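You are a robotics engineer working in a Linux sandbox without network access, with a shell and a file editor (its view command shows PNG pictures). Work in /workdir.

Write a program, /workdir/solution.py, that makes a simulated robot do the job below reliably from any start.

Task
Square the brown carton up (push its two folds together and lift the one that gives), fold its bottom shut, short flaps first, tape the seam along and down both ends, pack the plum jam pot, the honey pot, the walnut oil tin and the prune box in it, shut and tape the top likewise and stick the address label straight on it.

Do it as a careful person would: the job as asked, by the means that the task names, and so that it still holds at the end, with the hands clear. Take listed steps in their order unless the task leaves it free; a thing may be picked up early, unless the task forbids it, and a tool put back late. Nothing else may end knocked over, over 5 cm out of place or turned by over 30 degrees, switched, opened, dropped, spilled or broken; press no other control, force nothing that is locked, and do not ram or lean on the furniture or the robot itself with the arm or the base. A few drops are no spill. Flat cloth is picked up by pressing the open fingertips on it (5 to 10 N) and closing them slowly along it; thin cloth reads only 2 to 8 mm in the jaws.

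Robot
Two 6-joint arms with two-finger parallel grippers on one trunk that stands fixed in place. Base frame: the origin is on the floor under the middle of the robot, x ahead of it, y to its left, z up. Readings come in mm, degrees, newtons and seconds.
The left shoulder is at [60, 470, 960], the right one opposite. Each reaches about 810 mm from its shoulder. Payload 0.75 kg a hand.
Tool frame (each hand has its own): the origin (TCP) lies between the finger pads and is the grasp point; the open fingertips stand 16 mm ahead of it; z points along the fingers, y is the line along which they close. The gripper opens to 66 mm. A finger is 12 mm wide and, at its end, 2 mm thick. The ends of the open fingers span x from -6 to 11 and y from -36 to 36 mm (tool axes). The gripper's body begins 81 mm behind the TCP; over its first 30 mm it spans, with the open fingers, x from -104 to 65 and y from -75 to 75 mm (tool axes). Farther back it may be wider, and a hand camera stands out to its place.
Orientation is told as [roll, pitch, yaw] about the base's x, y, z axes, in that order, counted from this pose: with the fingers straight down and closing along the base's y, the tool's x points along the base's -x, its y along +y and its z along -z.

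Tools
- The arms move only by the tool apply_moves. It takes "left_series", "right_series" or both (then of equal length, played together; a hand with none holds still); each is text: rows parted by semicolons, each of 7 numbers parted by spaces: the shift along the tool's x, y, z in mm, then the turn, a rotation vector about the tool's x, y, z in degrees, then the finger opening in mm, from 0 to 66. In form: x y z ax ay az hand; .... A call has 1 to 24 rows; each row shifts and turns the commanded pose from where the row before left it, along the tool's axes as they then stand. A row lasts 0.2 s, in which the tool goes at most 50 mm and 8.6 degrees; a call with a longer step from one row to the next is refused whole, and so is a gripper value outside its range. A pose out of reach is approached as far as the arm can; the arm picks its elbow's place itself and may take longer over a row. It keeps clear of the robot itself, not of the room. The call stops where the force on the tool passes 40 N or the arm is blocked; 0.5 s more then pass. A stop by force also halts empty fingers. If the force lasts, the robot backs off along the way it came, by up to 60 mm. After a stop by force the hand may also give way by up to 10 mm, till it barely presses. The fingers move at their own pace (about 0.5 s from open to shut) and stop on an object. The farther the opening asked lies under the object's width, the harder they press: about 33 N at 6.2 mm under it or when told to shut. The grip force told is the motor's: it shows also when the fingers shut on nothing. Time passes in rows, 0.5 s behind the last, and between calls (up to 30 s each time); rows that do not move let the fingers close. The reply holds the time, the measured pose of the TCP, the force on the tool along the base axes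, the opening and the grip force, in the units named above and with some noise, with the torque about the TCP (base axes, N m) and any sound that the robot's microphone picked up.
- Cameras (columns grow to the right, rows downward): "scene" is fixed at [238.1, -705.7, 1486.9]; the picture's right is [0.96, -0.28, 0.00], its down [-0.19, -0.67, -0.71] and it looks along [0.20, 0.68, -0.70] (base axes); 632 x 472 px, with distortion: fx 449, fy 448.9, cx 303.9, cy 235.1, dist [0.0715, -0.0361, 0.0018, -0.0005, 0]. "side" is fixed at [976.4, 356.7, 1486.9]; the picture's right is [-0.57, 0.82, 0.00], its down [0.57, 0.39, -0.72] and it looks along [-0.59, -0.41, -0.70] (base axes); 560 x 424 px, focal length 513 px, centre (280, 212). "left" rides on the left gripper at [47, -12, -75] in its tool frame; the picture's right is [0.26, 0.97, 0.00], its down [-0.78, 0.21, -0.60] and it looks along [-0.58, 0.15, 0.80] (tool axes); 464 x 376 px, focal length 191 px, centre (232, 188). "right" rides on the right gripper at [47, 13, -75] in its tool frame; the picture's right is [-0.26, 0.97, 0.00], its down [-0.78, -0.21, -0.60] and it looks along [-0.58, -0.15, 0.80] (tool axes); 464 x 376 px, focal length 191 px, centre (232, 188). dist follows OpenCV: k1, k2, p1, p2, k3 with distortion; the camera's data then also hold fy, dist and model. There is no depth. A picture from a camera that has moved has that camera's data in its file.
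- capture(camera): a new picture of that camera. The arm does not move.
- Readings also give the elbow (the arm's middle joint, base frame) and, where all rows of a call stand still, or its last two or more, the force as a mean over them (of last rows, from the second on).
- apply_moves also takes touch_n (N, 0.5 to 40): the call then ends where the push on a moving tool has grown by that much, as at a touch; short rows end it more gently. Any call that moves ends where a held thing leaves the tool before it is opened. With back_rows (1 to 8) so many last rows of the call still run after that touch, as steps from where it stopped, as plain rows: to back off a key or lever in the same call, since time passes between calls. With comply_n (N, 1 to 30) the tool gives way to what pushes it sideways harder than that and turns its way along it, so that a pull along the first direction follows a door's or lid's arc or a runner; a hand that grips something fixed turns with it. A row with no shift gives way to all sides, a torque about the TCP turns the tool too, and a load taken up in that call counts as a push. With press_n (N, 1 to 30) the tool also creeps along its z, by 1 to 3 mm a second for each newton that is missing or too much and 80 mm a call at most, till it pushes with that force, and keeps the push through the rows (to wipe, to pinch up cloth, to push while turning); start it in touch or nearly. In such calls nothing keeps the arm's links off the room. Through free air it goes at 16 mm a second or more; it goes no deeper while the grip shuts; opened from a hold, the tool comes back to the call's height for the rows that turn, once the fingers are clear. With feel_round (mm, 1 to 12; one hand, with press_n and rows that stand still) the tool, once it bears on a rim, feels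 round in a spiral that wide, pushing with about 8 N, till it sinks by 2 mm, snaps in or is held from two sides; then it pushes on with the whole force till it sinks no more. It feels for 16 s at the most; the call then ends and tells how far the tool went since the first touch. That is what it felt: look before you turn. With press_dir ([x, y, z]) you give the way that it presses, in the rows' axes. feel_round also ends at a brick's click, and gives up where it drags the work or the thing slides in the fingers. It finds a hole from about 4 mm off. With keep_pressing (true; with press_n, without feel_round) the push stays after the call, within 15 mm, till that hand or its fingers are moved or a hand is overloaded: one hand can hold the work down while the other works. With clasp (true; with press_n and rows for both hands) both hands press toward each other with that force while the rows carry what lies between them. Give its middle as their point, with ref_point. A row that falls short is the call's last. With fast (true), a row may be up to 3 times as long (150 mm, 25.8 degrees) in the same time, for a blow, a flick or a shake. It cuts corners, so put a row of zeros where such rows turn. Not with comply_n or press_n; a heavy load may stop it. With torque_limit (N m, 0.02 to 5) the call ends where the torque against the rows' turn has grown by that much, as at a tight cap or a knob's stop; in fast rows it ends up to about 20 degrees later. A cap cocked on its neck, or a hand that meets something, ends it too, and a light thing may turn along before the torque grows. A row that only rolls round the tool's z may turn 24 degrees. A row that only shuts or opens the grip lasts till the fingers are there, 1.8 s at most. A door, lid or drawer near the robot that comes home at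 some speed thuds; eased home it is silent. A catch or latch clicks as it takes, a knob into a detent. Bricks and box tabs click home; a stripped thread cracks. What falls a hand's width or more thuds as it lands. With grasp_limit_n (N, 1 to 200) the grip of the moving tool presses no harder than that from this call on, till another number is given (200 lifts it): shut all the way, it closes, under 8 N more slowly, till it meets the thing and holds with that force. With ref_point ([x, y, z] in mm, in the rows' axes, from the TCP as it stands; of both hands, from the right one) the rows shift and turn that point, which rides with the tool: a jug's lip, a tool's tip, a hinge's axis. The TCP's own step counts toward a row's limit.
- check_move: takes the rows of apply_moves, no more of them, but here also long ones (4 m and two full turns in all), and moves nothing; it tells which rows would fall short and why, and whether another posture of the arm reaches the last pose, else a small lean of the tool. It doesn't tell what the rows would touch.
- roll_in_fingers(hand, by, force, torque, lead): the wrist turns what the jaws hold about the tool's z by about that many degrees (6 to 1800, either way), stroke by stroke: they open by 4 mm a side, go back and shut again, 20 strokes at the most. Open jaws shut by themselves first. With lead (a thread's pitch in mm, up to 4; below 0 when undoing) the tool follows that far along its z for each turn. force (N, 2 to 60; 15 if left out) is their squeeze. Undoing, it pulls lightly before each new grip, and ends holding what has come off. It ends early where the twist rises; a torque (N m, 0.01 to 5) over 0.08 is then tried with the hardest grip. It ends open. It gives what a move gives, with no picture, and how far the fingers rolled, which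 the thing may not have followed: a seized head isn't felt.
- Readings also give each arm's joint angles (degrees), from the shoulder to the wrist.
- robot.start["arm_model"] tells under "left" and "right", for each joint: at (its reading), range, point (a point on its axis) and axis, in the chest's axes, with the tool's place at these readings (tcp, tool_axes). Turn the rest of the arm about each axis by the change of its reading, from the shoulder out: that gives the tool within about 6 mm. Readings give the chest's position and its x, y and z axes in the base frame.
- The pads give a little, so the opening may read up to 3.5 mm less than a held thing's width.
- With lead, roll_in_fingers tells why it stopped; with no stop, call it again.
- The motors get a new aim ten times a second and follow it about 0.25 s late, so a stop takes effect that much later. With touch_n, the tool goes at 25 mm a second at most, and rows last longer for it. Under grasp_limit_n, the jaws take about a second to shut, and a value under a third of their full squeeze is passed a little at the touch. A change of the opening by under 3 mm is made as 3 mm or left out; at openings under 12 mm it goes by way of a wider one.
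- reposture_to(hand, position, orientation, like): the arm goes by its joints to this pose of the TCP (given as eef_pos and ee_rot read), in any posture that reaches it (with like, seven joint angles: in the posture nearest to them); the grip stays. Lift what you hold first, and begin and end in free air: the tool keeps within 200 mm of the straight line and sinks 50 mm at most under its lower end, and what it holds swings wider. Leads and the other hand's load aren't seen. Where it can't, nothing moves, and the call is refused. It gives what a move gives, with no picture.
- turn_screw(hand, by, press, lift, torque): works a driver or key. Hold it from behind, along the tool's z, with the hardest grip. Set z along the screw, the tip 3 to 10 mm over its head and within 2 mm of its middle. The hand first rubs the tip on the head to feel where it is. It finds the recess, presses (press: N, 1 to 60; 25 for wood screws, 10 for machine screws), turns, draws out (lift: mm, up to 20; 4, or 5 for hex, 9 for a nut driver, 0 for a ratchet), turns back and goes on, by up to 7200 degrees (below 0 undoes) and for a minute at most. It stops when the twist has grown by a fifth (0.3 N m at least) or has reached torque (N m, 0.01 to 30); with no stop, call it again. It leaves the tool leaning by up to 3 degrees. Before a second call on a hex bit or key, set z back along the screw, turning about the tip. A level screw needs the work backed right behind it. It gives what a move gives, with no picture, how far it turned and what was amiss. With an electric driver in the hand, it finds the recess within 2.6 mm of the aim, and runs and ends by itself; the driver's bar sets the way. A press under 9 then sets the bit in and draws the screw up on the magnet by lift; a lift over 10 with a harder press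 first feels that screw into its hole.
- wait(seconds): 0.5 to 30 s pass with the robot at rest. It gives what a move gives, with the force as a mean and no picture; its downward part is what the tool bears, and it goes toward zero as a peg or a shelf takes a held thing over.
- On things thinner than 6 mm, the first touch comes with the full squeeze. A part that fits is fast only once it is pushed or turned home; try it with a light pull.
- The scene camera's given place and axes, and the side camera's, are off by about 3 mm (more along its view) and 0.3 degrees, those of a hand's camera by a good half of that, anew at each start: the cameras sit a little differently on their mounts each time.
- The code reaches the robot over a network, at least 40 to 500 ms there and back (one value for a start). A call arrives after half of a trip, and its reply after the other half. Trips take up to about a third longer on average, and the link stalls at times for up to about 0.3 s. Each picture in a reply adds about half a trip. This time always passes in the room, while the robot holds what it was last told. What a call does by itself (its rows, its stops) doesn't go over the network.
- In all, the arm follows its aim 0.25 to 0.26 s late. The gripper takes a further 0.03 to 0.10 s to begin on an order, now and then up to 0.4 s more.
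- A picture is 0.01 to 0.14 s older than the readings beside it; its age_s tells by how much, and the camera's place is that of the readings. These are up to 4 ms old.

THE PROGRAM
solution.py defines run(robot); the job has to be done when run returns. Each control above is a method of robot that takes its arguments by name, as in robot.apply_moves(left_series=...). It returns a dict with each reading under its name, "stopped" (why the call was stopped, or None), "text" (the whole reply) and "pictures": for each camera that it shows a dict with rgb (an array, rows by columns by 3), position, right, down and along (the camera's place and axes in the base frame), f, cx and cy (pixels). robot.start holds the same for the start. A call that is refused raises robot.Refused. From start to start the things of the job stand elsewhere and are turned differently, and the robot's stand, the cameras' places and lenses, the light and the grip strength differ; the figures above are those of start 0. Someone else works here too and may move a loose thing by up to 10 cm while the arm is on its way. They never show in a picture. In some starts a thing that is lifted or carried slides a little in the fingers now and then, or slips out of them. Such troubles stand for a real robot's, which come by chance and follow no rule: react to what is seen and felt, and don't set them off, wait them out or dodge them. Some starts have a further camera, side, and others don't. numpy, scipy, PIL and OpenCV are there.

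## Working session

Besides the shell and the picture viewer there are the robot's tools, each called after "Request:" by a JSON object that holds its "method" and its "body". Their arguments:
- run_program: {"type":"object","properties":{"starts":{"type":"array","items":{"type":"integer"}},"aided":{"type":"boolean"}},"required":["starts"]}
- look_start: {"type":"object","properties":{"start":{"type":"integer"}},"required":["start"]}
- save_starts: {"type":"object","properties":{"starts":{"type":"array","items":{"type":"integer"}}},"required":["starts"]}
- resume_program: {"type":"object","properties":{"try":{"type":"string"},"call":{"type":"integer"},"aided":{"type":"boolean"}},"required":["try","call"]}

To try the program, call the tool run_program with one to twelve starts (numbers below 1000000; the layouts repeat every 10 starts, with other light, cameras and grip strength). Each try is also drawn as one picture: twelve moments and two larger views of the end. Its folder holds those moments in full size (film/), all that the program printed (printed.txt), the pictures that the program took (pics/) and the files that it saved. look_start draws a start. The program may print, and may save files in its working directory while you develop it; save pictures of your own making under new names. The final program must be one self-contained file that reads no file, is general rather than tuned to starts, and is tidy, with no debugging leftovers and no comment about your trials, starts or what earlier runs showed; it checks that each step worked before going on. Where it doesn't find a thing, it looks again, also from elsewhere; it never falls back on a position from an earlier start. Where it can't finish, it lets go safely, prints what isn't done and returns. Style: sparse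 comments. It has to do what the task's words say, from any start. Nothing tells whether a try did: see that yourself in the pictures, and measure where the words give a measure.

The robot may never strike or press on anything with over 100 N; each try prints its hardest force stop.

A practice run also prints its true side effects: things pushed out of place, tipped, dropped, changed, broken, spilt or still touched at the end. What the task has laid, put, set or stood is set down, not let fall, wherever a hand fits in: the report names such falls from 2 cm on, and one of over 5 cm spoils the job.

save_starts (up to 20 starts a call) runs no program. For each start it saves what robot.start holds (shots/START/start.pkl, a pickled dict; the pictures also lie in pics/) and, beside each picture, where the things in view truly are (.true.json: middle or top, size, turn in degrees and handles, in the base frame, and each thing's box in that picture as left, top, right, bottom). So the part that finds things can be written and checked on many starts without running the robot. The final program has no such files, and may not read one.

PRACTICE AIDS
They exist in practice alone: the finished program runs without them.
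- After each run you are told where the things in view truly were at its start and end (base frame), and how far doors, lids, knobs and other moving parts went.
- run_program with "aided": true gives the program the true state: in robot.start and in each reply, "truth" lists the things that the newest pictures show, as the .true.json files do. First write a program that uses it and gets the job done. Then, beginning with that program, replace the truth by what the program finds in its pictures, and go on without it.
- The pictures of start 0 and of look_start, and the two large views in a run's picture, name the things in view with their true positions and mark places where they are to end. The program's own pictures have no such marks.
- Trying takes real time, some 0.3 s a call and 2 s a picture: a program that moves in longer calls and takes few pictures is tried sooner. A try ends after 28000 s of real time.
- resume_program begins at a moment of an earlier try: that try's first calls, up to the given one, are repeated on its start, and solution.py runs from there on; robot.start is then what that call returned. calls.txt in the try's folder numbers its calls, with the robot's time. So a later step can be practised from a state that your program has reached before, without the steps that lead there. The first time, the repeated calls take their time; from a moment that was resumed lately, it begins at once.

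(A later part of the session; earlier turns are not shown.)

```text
truly, at the start (base frame, mm): brown carton middle [475.0, -4.0, 742.0], turned -83.0 degrees; plum jam pot middle [358.0, 233.0, 771.0], turned -127.0 degrees; brown carton inside top [431.0, -9.0, 818.0], turned -83.0 degrees; honey pot middle [412.0, 340.0, 771.0], turned 138.0 degrees; walnut oil tin middle [478.0, 235.0, 770.0], turned -14.0 degrees; prune box middle [559.0, 338.0, 760.0], turned -125.0 degrees; address label middle [496.0, -357.0, 815.0], turned -87.0 degrees; brown carton front bottom flap middle [387.0, -15.0, 742.0], turned to 0.0 degrees (shut 90.0, open 0.0); brown carton left bottom flap middle [386.0, 21.0, 748.0], turned to 0.0 degrees (shut 90.0, open 0.0); brown carton back bottom flap middle [404.0, -163.0, 751.0], turned to 0.0 degrees (shut 90.0, open 0.0); brown carton left wall middle [471.0, 31.0, 748.0], turned to 2.0 degrees (shut 90.0, open 0.0); brown carton right bottom flap middle [413.0, -198.0, 744.0], turned to -0.0 degrees (shut 90.0, open 0.0); brown carton left top flap middle [555.0, 41.0, 748.0], turned to 0.0 degrees (shut 90.0, open 0.0); brown carton back wall middle [493.0, -153.0, 751.0], turned to 178.0 degrees (shut 90.0, open 0.0); brown carton right wall middle [497.0, -188.0, 744.0], turned to 2.0 degrees (shut 90.0, open 0.0); brown carton front top flap middle [563.0, 7.0, 742.0], turned to 0.0 degrees (shut 90.0, open 0.0)
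truly, at the end (base frame, mm): brown carton middle [454.0, -15.0, 792.0], turned -130.0 degrees; address label middle [417.0, 10.0, 845.0], turned -40.0 degrees; brown carton right top flap middle [345.0, -24.0, 839.0], turned to 90.0 degrees (shut 90.0, open 0.0); brown carton right wall middle [322.0, -55.0, 792.0], turned to 87.4 degrees (shut 90.0, open 0.0); brown carton back top flap middle [361.0, 54.0, 843.0], turned to 90.0 degrees (shut 90.0, open 0.0); brown carton front top flap middle [425.0, 9.0, 843.0], turned to 90.3 degrees (shut 90.0, open 0.0); brown carton left top flap middle [441.0, 87.0, 839.0], turned to 90.0 degrees (shut 90.0, open 0.0); brown carton back wall middle [332.0, 78.0, 792.0], turned to 92.6 degrees (shut 90.0, open 0.0); brown carton left wall middle [464.0, 118.0, 792.0], turned to 87.4 degrees (shut 90.0, open 0.0); label feeder middle [522.0, -356.0, 777.0], turned -87.0 degrees
truly, parts that move: brown carton front bottom flap turns from 90 (shut) to 0 (open) degrees: 0 at the start, -72.1 to 90.3 on the way, 90 at the end; brown carton left bottom flap turns from 90 (shut) to 0 (open) degrees: 0 at the start, 0 to 110.4 on the way, 89.7 at the end; brown carton back bottom flap turns from 90 (shut) to 0 (open) degrees: 0 at the start, -94.4 to 90.3 on the way, 90 at the end; brown carton left wall turns from 90 (shut) to 0 (open) degrees: 2 at the start, 2 to 135 on the way, 87.4 at the end; brown carton right bottom flap turns from 90 (shut) to 0 (open) degrees: -0 at the start, -21.1 to 113 on the way, 89.7 at the end; brown carton left top flap turns from 90 (shut) to 0 (open) degrees: 0 at the start, -75.2 to 113.8 on the way, 90 at the end; brown carton back wall turns from 90 (shut) to 0 (open) degrees: 178 at the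 start, 45 to 178 on the way, 92.6 at the end; brown carton right wall turns from 90 (shut) to 0 (open) degrees: 2 at the start, 2 to 135 on the way, 87.4 at the end
all done

start 69: the program ran to its end; ended at 1305 s after 885 calls; force stops 0; side effects: none; picture: runs/090_start69/film.png
truly, at the start (base frame, mm): brown carton middle [444.0, 6.0, 742.0], turned -82.0 degrees; plum jam pot middle [325.0, 234.0, 771.0], turned 32.0 degrees; brown carton inside top [400.0, 0.0, 818.0], turned -82.0 degrees; honey pot middle [423.0, 269.0, 771.0], turned -94.0 degrees; walnut oil tin middle [532.0, 248.0, 770.0], turned 94.0 degrees; prune box middle [423.0, 367.0, 760.0], turned -140.0 degrees; address label middle [530.0, -350.0, 815.0], turned -100.0 degrees; brown carton front bottom flap middle [356.0, -7.0, 742.0], turned to 0.0 degrees (shut 90.0, open 0.0); brown carton back bottom flap middle [378.0, -155.0, 751.0], turned to 0.0 degrees (shut 90.0, open 0.0); brown carton left bottom flap middle [355.0, 29.0, 748.0], turned to 0.0 degrees (shut 90.0, open 0.0); brown carton left wall middle [439.0, 41.0, 748.0], turned to 2.0 degrees (shut 90.0, open 0.0); brown carton back wall middle [466.0, -142.0, 751.0], turned to 178.0 degrees (shut 90.0, open 0.0); brown carton front top flap middle [532.0, 19.0, 742.0], turned to 0.0 degrees (shut 90.0, open 0.0); brown carton left top flap middle [523.0, 53.0, 748.0], turned to 0.0 degrees (shut 90.0, open 0.0); brown carton back top flap middle [554.0, -129.0, 751.0], turned to 0.0 degrees (shut 90.0, open 0.0); label feeder middle [556.0, -354.0, 777.0], turned -100.0 degrees
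truly, at the end (base frame, mm): brown carton middle [464.0, -12.0, 792.0], turned -129.0 degrees; address label middle [426.0, 11.0, 845.0], turned -38.0 degrees; brown carton right top flap middle [355.0, -23.0, 839.0], turned to 90.0 degrees (shut 90.0, open 0.0); brown carton right wall middle [332.0, -54.0, 792.0], turned to 87.4 degrees (shut 90.0, open 0.0); brown carton back top flap middle [369.0, 55.0, 843.0], turned to 90.0 degrees (shut 90.0, open 0.0); brown carton front top flap middle [434.0, 12.0, 843.0], turned to 90.3 degrees (shut 90.0, open 0.0); brown carton left top flap middle [449.0, 90.0, 839.0], turned to 90.0 degrees (shut 90.0, open 0.0); brown carton back wall middle [340.0, 79.0, 792.0], turned to 92.6 degrees (shut 90.0, open 0.0); brown carton left wall middle [471.0, 121.0, 792.0], turned to 87.4 degrees (shut 90.0, open 0.0); label feeder middle [556.0, -354.0, 777.0], turned -100.0 degrees; red tape gun middle [672.0, 216.0, 769.0], turned -83.0 degrees
truly, parts that move: brown carton front bottom flap turns from 90 (shut) to 0 (open) degrees: 0 at the start, -72.1 to 90.3 on the way, 90 at the end; brown carton back bottom flap turns from 90 (shut) to 0 (open) degrees: 0 at the start, -93.1 to 90.3 on the way, 90 at the end; brown carton left bottom flap turns from 90 (shut) to 0 (open) degrees: 0 at the start, 0 to 111 on the way, 89.7 at the end; brown carton left wall turns from 90 (shut) to 0 (open) degrees: 2 at the start, 2 to 135 on the way, 87.4 at the end; brown carton back wall turns from 90 (shut) to 0 (open) degrees: 178 at the start, 45 to 178 on the way, 92.6 at the end; brown carton front top flap turns from 90 (shut) to 0 (open) degrees: 0 at the start, -76.9 to 90.3 on the way, 90.3 at the end; brown carton left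 top flap turns from 90 (shut) to 0 (open) degrees: 0 at the start, -74.3 to 113.8 on the way, 90 at the end; brown carton back top flap turns from 90 (shut) to 0 (open) degrees: 0 at the start, -75.7 to 90.3 on the way, 90 at the end
all done

start 64: the program ran to its end; ended at 739 s after 577 calls; force stops 0; side effects: pk jam was dropped, not set down; plum jam pot was let fall 16 cm into its place; picture: runs/090_start64/film.png
truly, at the start (base frame, mm): brown carton middle [473.0, 35.0, 742.0], turned -90.0 degrees; plum jam pot middle [413.0, 262.0, 771.0], turned 138.0 degrees; brown carton inside top [428.0, 35.0, 818.0], turned -90.0 degrees; honey pot middle [371.0, 371.0, 771.0], turned 111.0 degrees; walnut oil tin middle [539.0, 235.0, 770.0], turned -114.0 degrees; prune box middle [555.0, 368.0, 760.0], turned -115.0 degrees; address label middle [410.0, -340.0, 815.0], turned -90.0 degrees; brown carton front bottom flap middle [384.0, 35.0, 742.0], turned to 0.0 degrees (shut 90.0, open 0.0); brown carton back bottom flap middle [384.0, -115.0, 751.0], turned to 0.0 degrees (shut 90.0, open 0.0); brown carton left bottom flap middle [388.0, 70.0, 748.0], turned to 0.0 degrees (shut 90.0, open 0.0); brown carton right bottom flap middle [388.0, -150.0, 744.0], turned to -0.0 degrees (shut 90.0, open 0.0); brown carton back wall middle [473.0, -115.0, 751.0], turned to 178.0 degrees (shut 90.0, open 0.0); brown carton left wall middle [473.0, 70.0, 748.0], turned to 2.0 degrees (shut 90.0, open 0.0); brown carton right wall middle [473.0, -150.0, 744.0], turned to 2.0 degrees (shut 90.0, open 0.0); brown carton front top flap middle [562.0, 35.0, 742.0], turned to 0.0 degrees (shut 90.0, open 0.0); brown carton back top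 flap middle [562.0, -115.0, 751.0], turned to 0.0 degrees (shut 90.0, open 0.0)
truly, at the end (base frame, mm): brown carton middle [448.0, 18.0, 792.0], turned -128.0 degrees; plum jam pot middle [410.0, 61.0, 770.0], turned -125.0 degrees; brown carton inside top [388.0, 65.0, 748.0], turned -128.0 degrees; honey pot middle [371.0, 371.0, 771.0], turned 111.0 degrees; walnut oil tin middle [539.0, 235.0, 770.0], turned -114.0 degrees; prune box middle [554.0, 369.0, 760.0], turned -115.0 degrees; address label middle [410.0, -340.0, 815.0], turned -90.0 degrees; brown carton left top flap middle [468.0, 169.0, 870.0], turned to -35.9 degrees (shut 90.0, open 0.0); brown carton front top flap middle [467.0, 3.0, 873.0], turned to -38.2 degrees (shut 90.0, open 0.0); brown carton left wall middle [455.0, 151.0, 792.0], turned to 87.4 degrees (shut 90.0, open 0.0); brown carton back top flap middle [306.0, 121.0, 874.0], turned to -35.2 degrees (shut 90.0, open 0.0); red tape gun middle [656.0, 213.0, 769.0], turned -92.0 degrees; brown carton left bottom flap middle [432.0, 120.0, 745.0], turned to 89.7 degrees (shut 90.0, open 0.0); brown carton back wall middle [323.0, 107.0, 792.0], turned to 92.6 degrees (shut 90.0, open 0.0); brown carton right top flap middle [304.0, -44.0, 870.0], turned to -36.4 degrees (shut 90.0, open 0.0); label feeder middle [436.0, -340.0, 777.0], turned -90.0 degrees
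truly, parts that move: brown carton front bottom flap turns from 90 (shut) to 0 (open) degrees: 0 at the start, -72.4 to 90.3 on the way, 90.1 at the end; brown carton back bottom flap turns from 90 (shut) to 0 (open) degrees: 0 at the start, -89.9 to 90.3 on the way, 90 at the end; brown carton left bottom flap turns from 90 (shut) to 0 (open) degrees: 0 at the start, 0 to 107.4 on the way, 89.7 at the end; brown carton right bottom flap turns from 90 (shut) to 0 (open) degrees: -0 at the start, -17.5 to 114.4 on the way, 89.8 at the end; brown carton back wall turns from 90 (shut) to 0 (open) degrees: 178 at the start, 45 to 178 on the way, 92.6 at the end; brown carton left wall turns from 90 (shut) to 0 (open) degrees: 2 at the start, 2 to 135 on the way, 87.4 at the end; brown carton right wall turns from 90 (shut) to 0 (open) degrees: 2 at the start, 2 to 135 on the way, 87.4 at the end; brown carton front top flap turns from 90 (shut) to 0 (open) degrees: 0 at the start, -80.1 to 4.7 on the way, -38.2 at the end
FAILED pack the goods at 569: Failure('the plum jam pot is not to be found')

start 72: the program ran to its end; ended at 1294 s after 956 calls; force stops 0; side effects: none; picture: runs/090_start72/film.png
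truly, at the start (base frame, mm): brown carton middle [473.0, 35.0, 742.0], turned -90.0 degrees; plum jam pot middle [564.0, 254.0, 771.0], turned 180.0 degrees; brown carton inside top [428.0, 35.0, 818.0], turned -90.0 degrees; honey pot middle [377.0, 349.0, 771.0], turned -55.0 degrees; walnut oil tin middle [460.0, 241.0, 770.0], turned -15.0 degrees; prune box middle [555.0, 368.0, 760.0], turned 44.0 degrees; address label middle [410.0, -340.0, 815.0], turned -90.0 degrees; brown carton left bottom flap middle [388.0, 70.0, 748.0], turned to 0.0 degrees (shut 90.0, open 0.0); brown carton back bottom flap middle [384.0, -115.0, 751.0], turned to 0.0 degrees (shut 90.0, open 0.0); brown carton front bottom flap middle [384.0, 35.0, 742.0], turned to 0.0 degrees (shut 90.0, open 0.0); brown carton left wall middle [473.0, 70.0, 748.0], turned to 2.0 degrees (shut 90.0, open 0.0); brown carton right bottom flap middle [388.0, -150.0, 744.0], turned to -0.0 degrees (shut 90.0, open 0.0); brown carton back wall middle [473.0, -115.0, 751.0], turned to 178.0 degrees (shut 90.0, open 0.0); brown carton left top flap middle [558.0, 70.0, 748.0], turned to 0.0 degrees (shut 90.0, open 0.0); brown carton right wall middle [473.0, -150.0, 744.0], turned to 2.0 degrees (shut 90.0, open 0.0); red tape gun middle [677.0, 211.0, 769.0], turned -90.0 degrees
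truly, at the end (base frame, mm): brown carton middle [457.0, -15.0, 792.0], turned -130.0 degrees; address label middle [421.0, 8.0, 845.0], turned -40.0 degrees; brown carton right top flap middle [348.0, -24.0, 839.0], turned to 90.0 degrees (shut 90.0, open 0.0); brown carton right wall middle [324.0, -54.0, 792.0], turned to 87.4 degrees (shut 90.0, open 0.0); brown carton back top flap middle [365.0, 54.0, 843.0], turned to 90.0 degrees (shut 90.0, open 0.0); brown carton front top flap middle [428.0, 9.0, 843.0], turned to 90.3 degrees (shut 90.0, open 0.0); brown carton left top flap middle [445.0, 87.0, 839.0], turned to 90.0 degrees (shut 90.0, open 0.0); brown carton back wall middle [335.0, 78.0, 792.0], turned to 92.6 degrees (shut 90.0, open 0.0); brown carton left wall middle [468.0, 118.0, 792.0], turned to 87.4 degrees (shut 90.0, open 0.0); label feeder middle [436.0, -340.0, 777.0], turned -90.0 degrees; red tape gun middle [660.0, 213.0, 769.0], turned -88.0 degrees
truly, parts that move: brown carton left bottom flap turns from 90 (shut) to 0 (open) degrees: 0 at the start, 0 to 111.5 on the way, 89.7 at the end; brown carton back bottom flap turns from 90 (shut) to 0 (open) degrees: 0 at the start, -94.2 to 90.3 on the way, 90 at the end; brown carton front bottom flap turns from 90 (shut) to 0 (open) degrees: 0 at the start, -71.1 to 90.3 on the way, 90 at the end; brown carton left wall turns from 90 (shut) to 0 (open) degrees: 2 at the start, 2 to 135 on the way, 87.4 at the end; brown carton right bottom flap turns from 90 (shut) to 0 (open) degrees: -0 at the start, -19.9 to 113.9 on the way, 89.7 at the end; brown carton back wall turns from 90 (shut) to 0 (open) degrees: 178 at the start, 45 to 178 on the way, 92.6 at the end; brown carton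 left top flap turns from 90 (shut) to 0 (open) degrees: 0 at the start, -75.6 to 113.8 on the way, 90 at the end; brown carton right wall turns from 90 (shut) to 0 (open) degrees: 2 at the start, 2 to 135 on the way, 87.4 at the end
all done

start 68: the program ran to its end; ended at 1367 s after 885 calls; force stops 0; side effects: none; picture: runs/090_start68/film.png
truly, at the start (base frame, mm): brown carton middle [411.0, 33.0, 742.0], turned -90.0 degrees; plum jam pot middle [374.0, 249.0, 771.0], turned 139.0 degrees; brown carton inside top [367.0, 33.0, 818.0], turned -90.0 degrees; honey pot middle [379.0, 347.0, 771.0], turned -51.0 degrees; walnut oil tin middle [469.0, 249.0, 770.0], turned 35.0 degrees; prune box middle [576.0, 292.0, 760.0], turned 17.0 degrees; address label middle [518.0, -339.0, 815.0], turned -107.0 degrees; brown carton back bottom flap middle [323.0, -117.0, 751.0], turned to 0.0 degrees (shut 90.0, open 0.0); brown carton front bottom flap middle [323.0, 33.0, 742.0], turned to 0.0 degrees (shut 90.0, open 0.0); brown carton back wall middle [412.0, -116.0, 751.0], turned to 178.0 degrees (shut 90.0, open 0.0); brown carton left bottom flap middle [326.0, 68.0, 748.0], turned to 0.0 degrees (shut 90.0, open 0.0); brown carton left wall middle [411.0, 69.0, 748.0], turned to 2.0 degrees (shut 90.0, open 0.0); brown carton back top flap middle [501.0, -116.0, 751.0], turned to 0.0 degrees (shut 90.0, open 0.0); brown carton left top flap middle [496.0, 69.0, 748.0], turned to 0.0 degrees (shut 90.0, open 0.0); red tape gun middle [703.0, 218.0, 769.0], turned -93.0 degrees; brown carton front top flap middle [500.0, 34.0, 742.0], turned to 0.0 degrees (shut 90.0, open 0.0)
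truly, at the end (base frame, mm): brown carton middle [363.0, -187.0, 793.0], turned -145.0 degrees; address label middle [518.0, -339.0, 815.0], turned -107.0 degrees; brown carton right top flap middle [255.0, -167.0, 840.0], turned to 89.7 degrees (shut 90.0, open 0.0); brown carton back top flap middle [291.0, -96.0, 843.0], turned to 89.7 degrees (shut 90.0, open 0.0); brown carton front top flap middle [340.0, -155.0, 844.0], turned to 89.8 degrees (shut 90.0, open 0.0); brown carton right wall middle [224.0, -191.0, 793.0], turned to 87.6 degrees (shut 90.0, open 0.0); brown carton left top flap middle [376.0, -84.0, 840.0], turned to 89.7 degrees (shut 90.0, open 0.0); brown carton back wall middle [269.0, -65.0, 792.0], turned to 92.4 degrees (shut 90.0, open 0.0); brown carton left wall middle [407.0, -61.0, 793.0], turned to 87.6 degrees (shut 90.0, open 0.0); label feeder middle [543.0, -347.0, 777.0], turned -107.0 degrees
truly, parts that move: brown carton back bottom flap turns from 90 (shut) to 0 (open) degrees: 0 at the start, -94 to 90.3 on the way, 89.6 at the end; brown carton front bottom flap turns from 90 (shut) to 0 (open) degrees: 0 at the start, -73.5 to 90.3 on the way, 90 at the end; brown carton back wall turns from 90 (shut) to 0 (open) degrees: 178 at the start, 45 to 178 on the way, 92.4 at the end; brown carton left bottom flap turns from 90 (shut) to 0 (open) degrees: 0 at the start, 0 to 112.7 on the way, 89.7 at the end; brown carton left wall turns from 90 (shut) to 0 (open) degrees: 2 at the start, 2 to 135 on the way, 87.6 at the end; brown carton back top flap turns from 90 (shut) to 0 (open) degrees: 0 at the start, -76.6 to 90.3 on the way, 89.7 at the end; brown carton left top flap turns from 90 (shut) to 0 (open) degrees: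 0 at the start, -77.1 to 113.2 on the way, 89.7 at the end; brown carton front top flap turns from 90 (shut) to 0 (open) degrees: 0 at the start, -78.3 to 90.3 on the way, 89.8 at the end
FAILED tape the top at 874: Failure('the carton is not to be seen')

start 70: the program ran to its end; ended at 1649 s after 940 calls; force stops 2, the hardest at 50 N; side effects: none; picture: runs/090_start70/film.png
truly, at the start (base frame, mm): brown carton middle [469.0, 26.0, 742.0], turned -91.0 degrees; plum jam pot middle [469.0, 216.0, 771.0], turned -115.0 degrees; brown carton inside top [424.0, 26.0, 818.0], turned -91.0 degrees; honey pot middle [355.0, 342.0, 771.0], turned 12.0 degrees; walnut oil tin middle [372.0, 255.0, 770.0], turned -86.0 degrees; prune box middle [448.0, 350.0, 760.0], turned 174.0 degrees; address label middle [397.0, -390.0, 815.0], turned -80.0 degrees; brown carton back bottom flap middle [378.0, -123.0, 751.0], turned to 0.0 degrees (shut 90.0, open 0.0); brown carton front bottom flap middle [380.0, 27.0, 742.0], turned to 0.0 degrees (shut 90.0, open 0.0); brown carton left bottom flap middle [384.0, 62.0, 748.0], turned to 0.0 degrees (shut 90.0, open 0.0); brown carton back wall middle [467.0, -124.0, 751.0], turned to 178.0 degrees (shut 90.0, open 0.0); brown carton left wall middle [469.0, 61.0, 748.0], turned to 2.0 degrees (shut 90.0, open 0.0); brown carton back top flap middle [556.0, -125.0, 751.0], turned to 0.0 degrees (shut 90.0, open 0.0); brown carton front top flap middle [558.0, 25.0, 742.0], turned to 0.0 degrees (shut 90.0, open 0.0); brown carton left top flap middle [554.0, 60.0, 748.0], turned to 0.0 degrees (shut 90.0, open 0.0); red tape gun middle [702.0, 214.0, 769.0], turned -85.0 degrees
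truly, at the end (base frame, mm): brown carton middle [455.0, -20.0, 792.0], turned -128.0 degrees; address label middle [420.0, 3.0, 845.0], turned -38.0 degrees; brown carton right top flap middle [347.0, -33.0, 839.0], turned to 90.0 degrees (shut 90.0, open 0.0); brown carton right wall middle [325.0, -64.0, 792.0], turned to 87.8 degrees (shut 90.0, open 0.0); brown carton back top flap middle [361.0, 46.0, 843.0], turned to 90.0 degrees (shut 90.0, open 0.0); brown carton front top flap middle [425.0, 3.0, 843.0], turned to 90.3 degrees (shut 90.0, open 0.0); brown carton left top flap middle [439.0, 82.0, 839.0], turned to 90.0 degrees (shut 90.0, open 0.0); brown carton back wall middle [330.0, 69.0, 792.0], turned to 92.2 degrees (shut 90.0, open 0.0); brown carton left wall middle [461.0, 113.0, 792.0], turned to 87.8 degrees (shut 90.0, open 0.0); label feeder middle [422.0, -386.0, 777.0], turned -80.0 degrees
truly, parts that move: brown carton back bottom flap turns from 90 (shut) to 0 (open) degrees: 0 at the start, -94.5 to 90.3 on the way, 90 at the end; brown carton front bottom flap turns from 90 (shut) to 0 (open) degrees: 0 at the start, -71.4 to 90.3 on the way, 90 at the end; brown carton left bottom flap turns from 90 (shut) to 0 (open) degrees: 0 at the start, 0 to 111.2 on the way, 89.7 at the end; brown carton back wall turns from 90 (shut) to 0 (open) degrees: 178 at the start, 45 to 178 on the way, 92.2 at the end; brown carton left wall turns from 90 (shut) to 0 (open) degrees: 2 at the start, 2 to 135 on the way, 87.8 at the end; brown carton back top flap turns from 90 (shut) to 0 (open) degrees: 0 at the start, -79.7 to 90.3 on the way, 90 at the end; brown carton front top flap turns from 90 (shut) to 0 (open) degrees: 0 at the start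, -80.2 to 90.3 on the way, 90.3 at the end; brown carton left top flap turns from 90 (shut) to 0 (open) degrees: 0 at the start, -78.4 to 114.3 on the way, 90 at the end
all done

start 73: the program ran to its end; ended at 1181 s after 887 calls; force stops 0; side effects: pk honey was dropped, not set down; honey pot was let fall 18 cm into its place; picture: runs/090_start73/film.png
truly, at the start (base frame, mm): brown carton middle [473.0, 35.0, 742.0], turned -90.0 degrees; plum jam pot middle [407.0, 255.0, 771.0], turned -152.0 degrees; brown carton inside top [428.0, 35.0, 818.0], turned -90.0 degrees; honey pot middle [384.0, 364.0, 771.0], turned 133.0 degrees; walnut oil tin middle [505.0, 248.0, 770.0], turned 145.0 degrees; prune box middle [498.0, 345.0, 760.0], turned 54.0 degrees; address label middle [410.0, -340.0, 815.0], turned -90.0 degrees; brown carton back bottom flap middle [384.0, -115.0, 751.0], turned to 0.0 degrees (shut 90.0, open 0.0); brown carton front bottom flap middle [384.0, 35.0, 742.0], turned to 0.0 degrees (shut 90.0, open 0.0); brown carton right bottom flap middle [388.0, -150.0, 744.0], turned to -0.0 degrees (shut 90.0, open 0.0); brown carton left bottom flap middle [388.0, 70.0, 748.0], turned to 0.0 degrees (shut 90.0, open 0.0); brown carton back wall middle [473.0, -115.0, 751.0], turned to 178.0 degrees (shut 90.0, open 0.0); brown carton right wall middle [473.0, -150.0, 744.0], turned to 2.0 degrees (shut 90.0, open 0.0); brown carton left wall middle [473.0, 70.0, 748.0], turned to 2.0 degrees (shut 90.0, open 0.0); brown carton back top flap middle [562.0, -115.0, 751.0], turned to 0.0 degrees (shut 90.0, open 0.0); brown carton front top flap middle [562.0, 35.0, 742.0], turned to 0.0 degrees (shut 90.0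, open 0.0)
truly, at the end (base frame, mm): brown carton middle [456.0, -22.0, 792.0], turned -129.0 degrees; address label middle [418.0, 2.0, 845.0], turned -40.0 degrees; brown carton right top flap middle [347.0, -32.0, 839.0], turned to 90.0 degrees (shut 90.0, open 0.0); brown carton right wall middle [324.0, -63.0, 792.0], turned to 87.4 degrees (shut 90.0, open 0.0); brown carton back top flap middle [362.0, 46.0, 843.0], turned to 90.0 degrees (shut 90.0, open 0.0); brown carton front top flap middle [426.0, 2.0, 843.0], turned to 90.3 degrees (shut 90.0, open 0.0); brown carton left top flap middle [442.0, 80.0, 839.0], turned to 90.0 degrees (shut 90.0, open 0.0); brown carton back wall middle [333.0, 70.0, 792.0], turned to 92.6 degrees (shut 90.0, open 0.0); brown carton left wall middle [465.0, 111.0, 792.0], turned to 87.4 degrees (shut 90.0, open 0.0); label feeder middle [436.0, -340.0, 777.0], turned -90.0 degrees
truly, parts that move: brown carton back bottom flap turns from 90 (shut) to 0 (open) degrees: 0 at the start, -94 to 90.3 on the way, 90 at the end; brown carton front bottom flap turns from 90 (shut) to 0 (open) degrees: 0 at the start, -72.7 to 90.3 on the way, 90 at the end; brown carton right bottom flap turns from 90 (shut) to 0 (open) degrees: -0 at the start, -20.4 to 114.1 on the way, 89.7 at the end; brown carton left bottom flap turns from 90 (shut) to 0 (open) degrees: 0 at the start, 0 to 112 on the way, 89.7 at the end; brown carton back wall turns from 90 (shut) to 0 (open) degrees: 178 at the start, 45 to 178 on the way, 92.6 at the end; brown carton right wall turns from 90 (shut) to 0 (open) degrees: 2 at the start, 2 to 135 on the way, 87.4 at the end; brown carton left wall turns from 90 (shut) to 0 (open) degrees: 2 at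 the start, 2 to 135 on the way, 87.4 at the end; brown carton back top flap turns from 90 (shut) to 0 (open) degrees: 0 at the start, -76.6 to 90.3 on the way, 90 at the end
all done

start 75: the program ran to its end; ended at 993 s after 667 calls; force stops 0; side effects: pk prunes was dropped, not set down; prune box was let fall 9 cm into its place; picture: runs/090_start75/film.png
truly, at the start (base frame, mm): plum jam pot middle [418.0, 238.0, 771.0], turned 26.0 degrees; brown carton inside top [387.0, 36.0, 818.0], turned -95.0 degrees; honey pot middle [361.0, 328.0, 771.0], turned -90.0 degrees; walnut oil tin middle [554.0, 285.0, 770.0], turned -103.0 degrees; prune box middle [463.0, 385.0, 760.0], turned 128.0 degrees; address label middle [432.0, -349.0, 815.0], turned -84.0 degrees; brown carton back bottom flap middle [330.0, -109.0, 751.0], turned to 0.0 degrees (shut 90.0, open 0.0); brown carton back wall middle [418.0, -117.0, 751.0], turned to 178.0 degrees (shut 90.0, open 0.0); brown carton right wall middle [415.0, -152.0, 744.0], turned to 2.0 degrees (shut 90.0, open 0.0); brown carton front bottom flap middle [343.0, 40.0, 742.0], turned to 0.0 degrees (shut 90.0, open 0.0); brown carton left bottom flap middle [350.0, 75.0, 748.0], turned to 0.0 degrees (shut 90.0, open 0.0); brown carton left wall middle [435.0, 67.0, 748.0], turned to 2.0 degrees (shut 90.0, open 0.0); brown carton back top flap middle [507.0, -125.0, 751.0], turned to 0.0 degrees (shut 90.0, open 0.0); brown carton front top flap middle [520.0, 24.0, 742.0], turned to 0.0 degrees (shut 90.0, open 0.0); brown carton left top flap middle [519.0, 59.0, 748.0], turned to 0.0 degrees (shut 90.0, open 0.0); label feeder middle [458.0, -346.0, 777.0], turned -84.0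 degrees
truly, at the end (base frame, mm): brown carton middle [460.0, -14.0, 792.0], turned -129.0 degrees; plum jam pot middle [437.0, 16.0, 776.0], turned 45.0 degrees; brown carton inside top [401.0, 34.0, 748.0], turned -129.0 degrees; honey pot middle [371.0, 64.0, 774.0], turned -110.0 degrees; walnut oil tin middle [443.0, 89.0, 777.0], turned -39.0 degrees; prune box middle [406.0, 121.0, 840.0], turned 51.0 degrees; address label middle [432.0, -349.0, 815.0], turned -84.0 degrees; brown carton left top flap middle [482.0, 137.0, 870.0], turned to -37.1 degrees (shut 90.0, open 0.0); brown carton left wall middle [469.0, 119.0, 792.0], turned to 87.4 degrees (shut 90.0, open 0.0); brown carton front top flap middle [479.0, -30.0, 873.0], turned to -39.4 degrees (shut 90.0, open 0.0); brown carton back top flap middle [319.0, 92.0, 873.0], turned to -37.9 degrees (shut 90.0, open 0.0); brown carton right top flap middle [314.0, -74.0, 869.0], turned to -37.7 degrees (shut 90.0, open 0.0); red tape gun middle [679.0, 225.0, 769.0], turned -86.0 degrees; brown carton left bottom flap middle [446.0, 88.0, 745.0], turned to 89.7 degrees (shut 90.0, open 0.0); brown carton back wall middle [337.0, 77.0, 792.0], turned to 92.6 degrees (shut 90.0, open 0.0); label feeder middle [458.0, -346.0, 777.0], turned -84.0 degrees
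truly, parts that move: brown carton back bottom flap turns from 90 (shut) to 0 (open) degrees: 0 at the start, -93.7 to 90.3 on the way, 90 at the end; brown carton back wall turns from 90 (shut) to 0 (open) degrees: 178 at the start, 45 to 178 on the way, 92.6 at the end; brown carton right wall turns from 90 (shut) to 0 (open) degrees: 2 at the start, 2 to 135 on the way, 87.4 at the end; brown carton front bottom flap turns from 90 (shut) to 0 (open) degrees: 0 at the start, -72.5 to 90.3 on the way, 90 at the end; brown carton left bottom flap turns from 90 (shut) to 0 (open) degrees: 0 at the start, 0 to 111.9 on the way, 89.7 at the end; brown carton left wall turns from 90 (shut) to 0 (open) degrees: 2 at the start, 2 to 135 on the way, 87.4 at the end; brown carton back top flap turns from 90 (shut) to 0 (open) degrees: 0 at the start, -77.3 to 3 on the way, -37.9 at the end; brown carton front top flap turns from 90 (shut) to 0 (open) degrees: 0 at the start, -80 to 3 on the way, -39.4 at the end
FAILED pack the goods at 659: Failure('the prune box is not to be found')

start 77: the program ran to its end; ended at 1236 s after 840 calls; force stops 0; side effects: pk oil was dropped, not set down; walnut oil tin was let fall 15 cm into its place; picture: runs/090_start77/film.png
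truly, at the start (base frame, mm): plum jam pot middle [358.0, 233.0, 771.0], turned -127.0 degrees; brown carton inside top [431.0, -9.0, 818.0], turned -83.0 degrees; honey pot middle [412.0, 340.0, 771.0], turned 138.0 degrees; walnut oil tin middle [478.0, 235.0, 770.0], turned -14.0 degrees; prune box middle [559.0, 338.0, 760.0], turned -125.0 degrees; address label middle [496.0, -357.0, 815.0], turned -87.0 degrees; brown carton left bottom flap middle [386.0, 21.0, 748.0], turned to 0.0 degrees (shut 90.0, open 0.0); brown carton left wall middle [471.0, 31.0, 748.0], turned to 2.0 degrees (shut 90.0, open 0.0); brown carton front bottom flap middle [387.0, -15.0, 742.0], turned to 0.0 degrees (shut 90.0, open 0.0); brown carton back bottom flap middle [404.0, -163.0, 751.0], turned to 0.0 degrees (shut 90.0, open 0.0); brown carton left top flap middle [555.0, 41.0, 748.0], turned to 0.0 degrees (shut 90.0, open 0.0); brown carton front top flap middle [563.0, 7.0, 742.0], turned to 0.0 degrees (shut 90.0, open 0.0); brown carton back wall middle [493.0, -153.0, 751.0], turned to 178.0 degrees (shut 90.0, open 0.0); red tape gun middle [689.0, 220.0, 769.0], turned -89.0 degrees
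truly, at the end (base frame, mm): brown carton middle [449.0, -19.0, 792.0], turned -130.0 degrees; address label middle [496.0, -357.0, 815.0], turned -87.0 degrees; brown carton right top flap middle [340.0, -27.0, 839.0], turned to 90.0 degrees (shut 90.0, open 0.0); brown carton right wall middle [316.0, -57.0, 792.0], turned to 87.4 degrees (shut 90.0, open 0.0); brown carton back top flap middle [357.0, 51.0, 843.0], turned to 90.1 degrees (shut 90.0, open 0.0); brown carton front top flap middle [420.0, 6.0, 843.0], turned to 90.3 degrees (shut 90.0, open 0.0); brown carton left top flap middle [438.0, 84.0, 839.0], turned to 90.0 degrees (shut 90.0, open 0.0); brown carton back wall middle [328.0, 76.0, 792.0], turned to 92.6 degrees (shut 90.0, open 0.0); brown carton left wall middle [461.0, 114.0, 792.0], turned to 87.4 degrees (shut 90.0, open 0.0); label feeder middle [522.0, -356.0, 777.0], turned -87.0 degrees
truly, parts that move: brown carton left bottom flap turns from 90 (shut) to 0 (open) degrees: 0 at the start, 0 to 112.2 on the way, 89.7 at the end; brown carton left wall turns from 90 (shut) to 0 (open) degrees: 2 at the start, 2 to 135 on the way, 87.4 at the end; brown carton front bottom flap turns from 90 (shut) to 0 (open) degrees: 0 at the start, -71.5 to 90.3 on the way, 90 at the end; brown carton back bottom flap turns from 90 (shut) to 0 (open) degrees: 0 at the start, -94.3 to 90.3 on the way, 90 at the end; brown carton left top flap turns from 90 (shut) to 0 (open) degrees: 0 at the start, -75.3 to 113.8 on the way, 90 at the end; brown carton front top flap turns from 90 (shut) to 0 (open) degrees: 0 at the start, -80.2 to 90.3 on the way, 90.3 at the end; brown carton back wall turns from 90 (shut) to 0 (open) degrees: 178 at the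 start, 45 to 178 on the way, 92.6 at the end; brown carton back top flap turns from 90 (shut) to 0 (open) degrees: 0 at the start, -76.9 to 90.3 on the way, 90.1 at the end
FAILED tape the top at 832: Failure('the right arm finds no way to [435.  69. 914.]')
```

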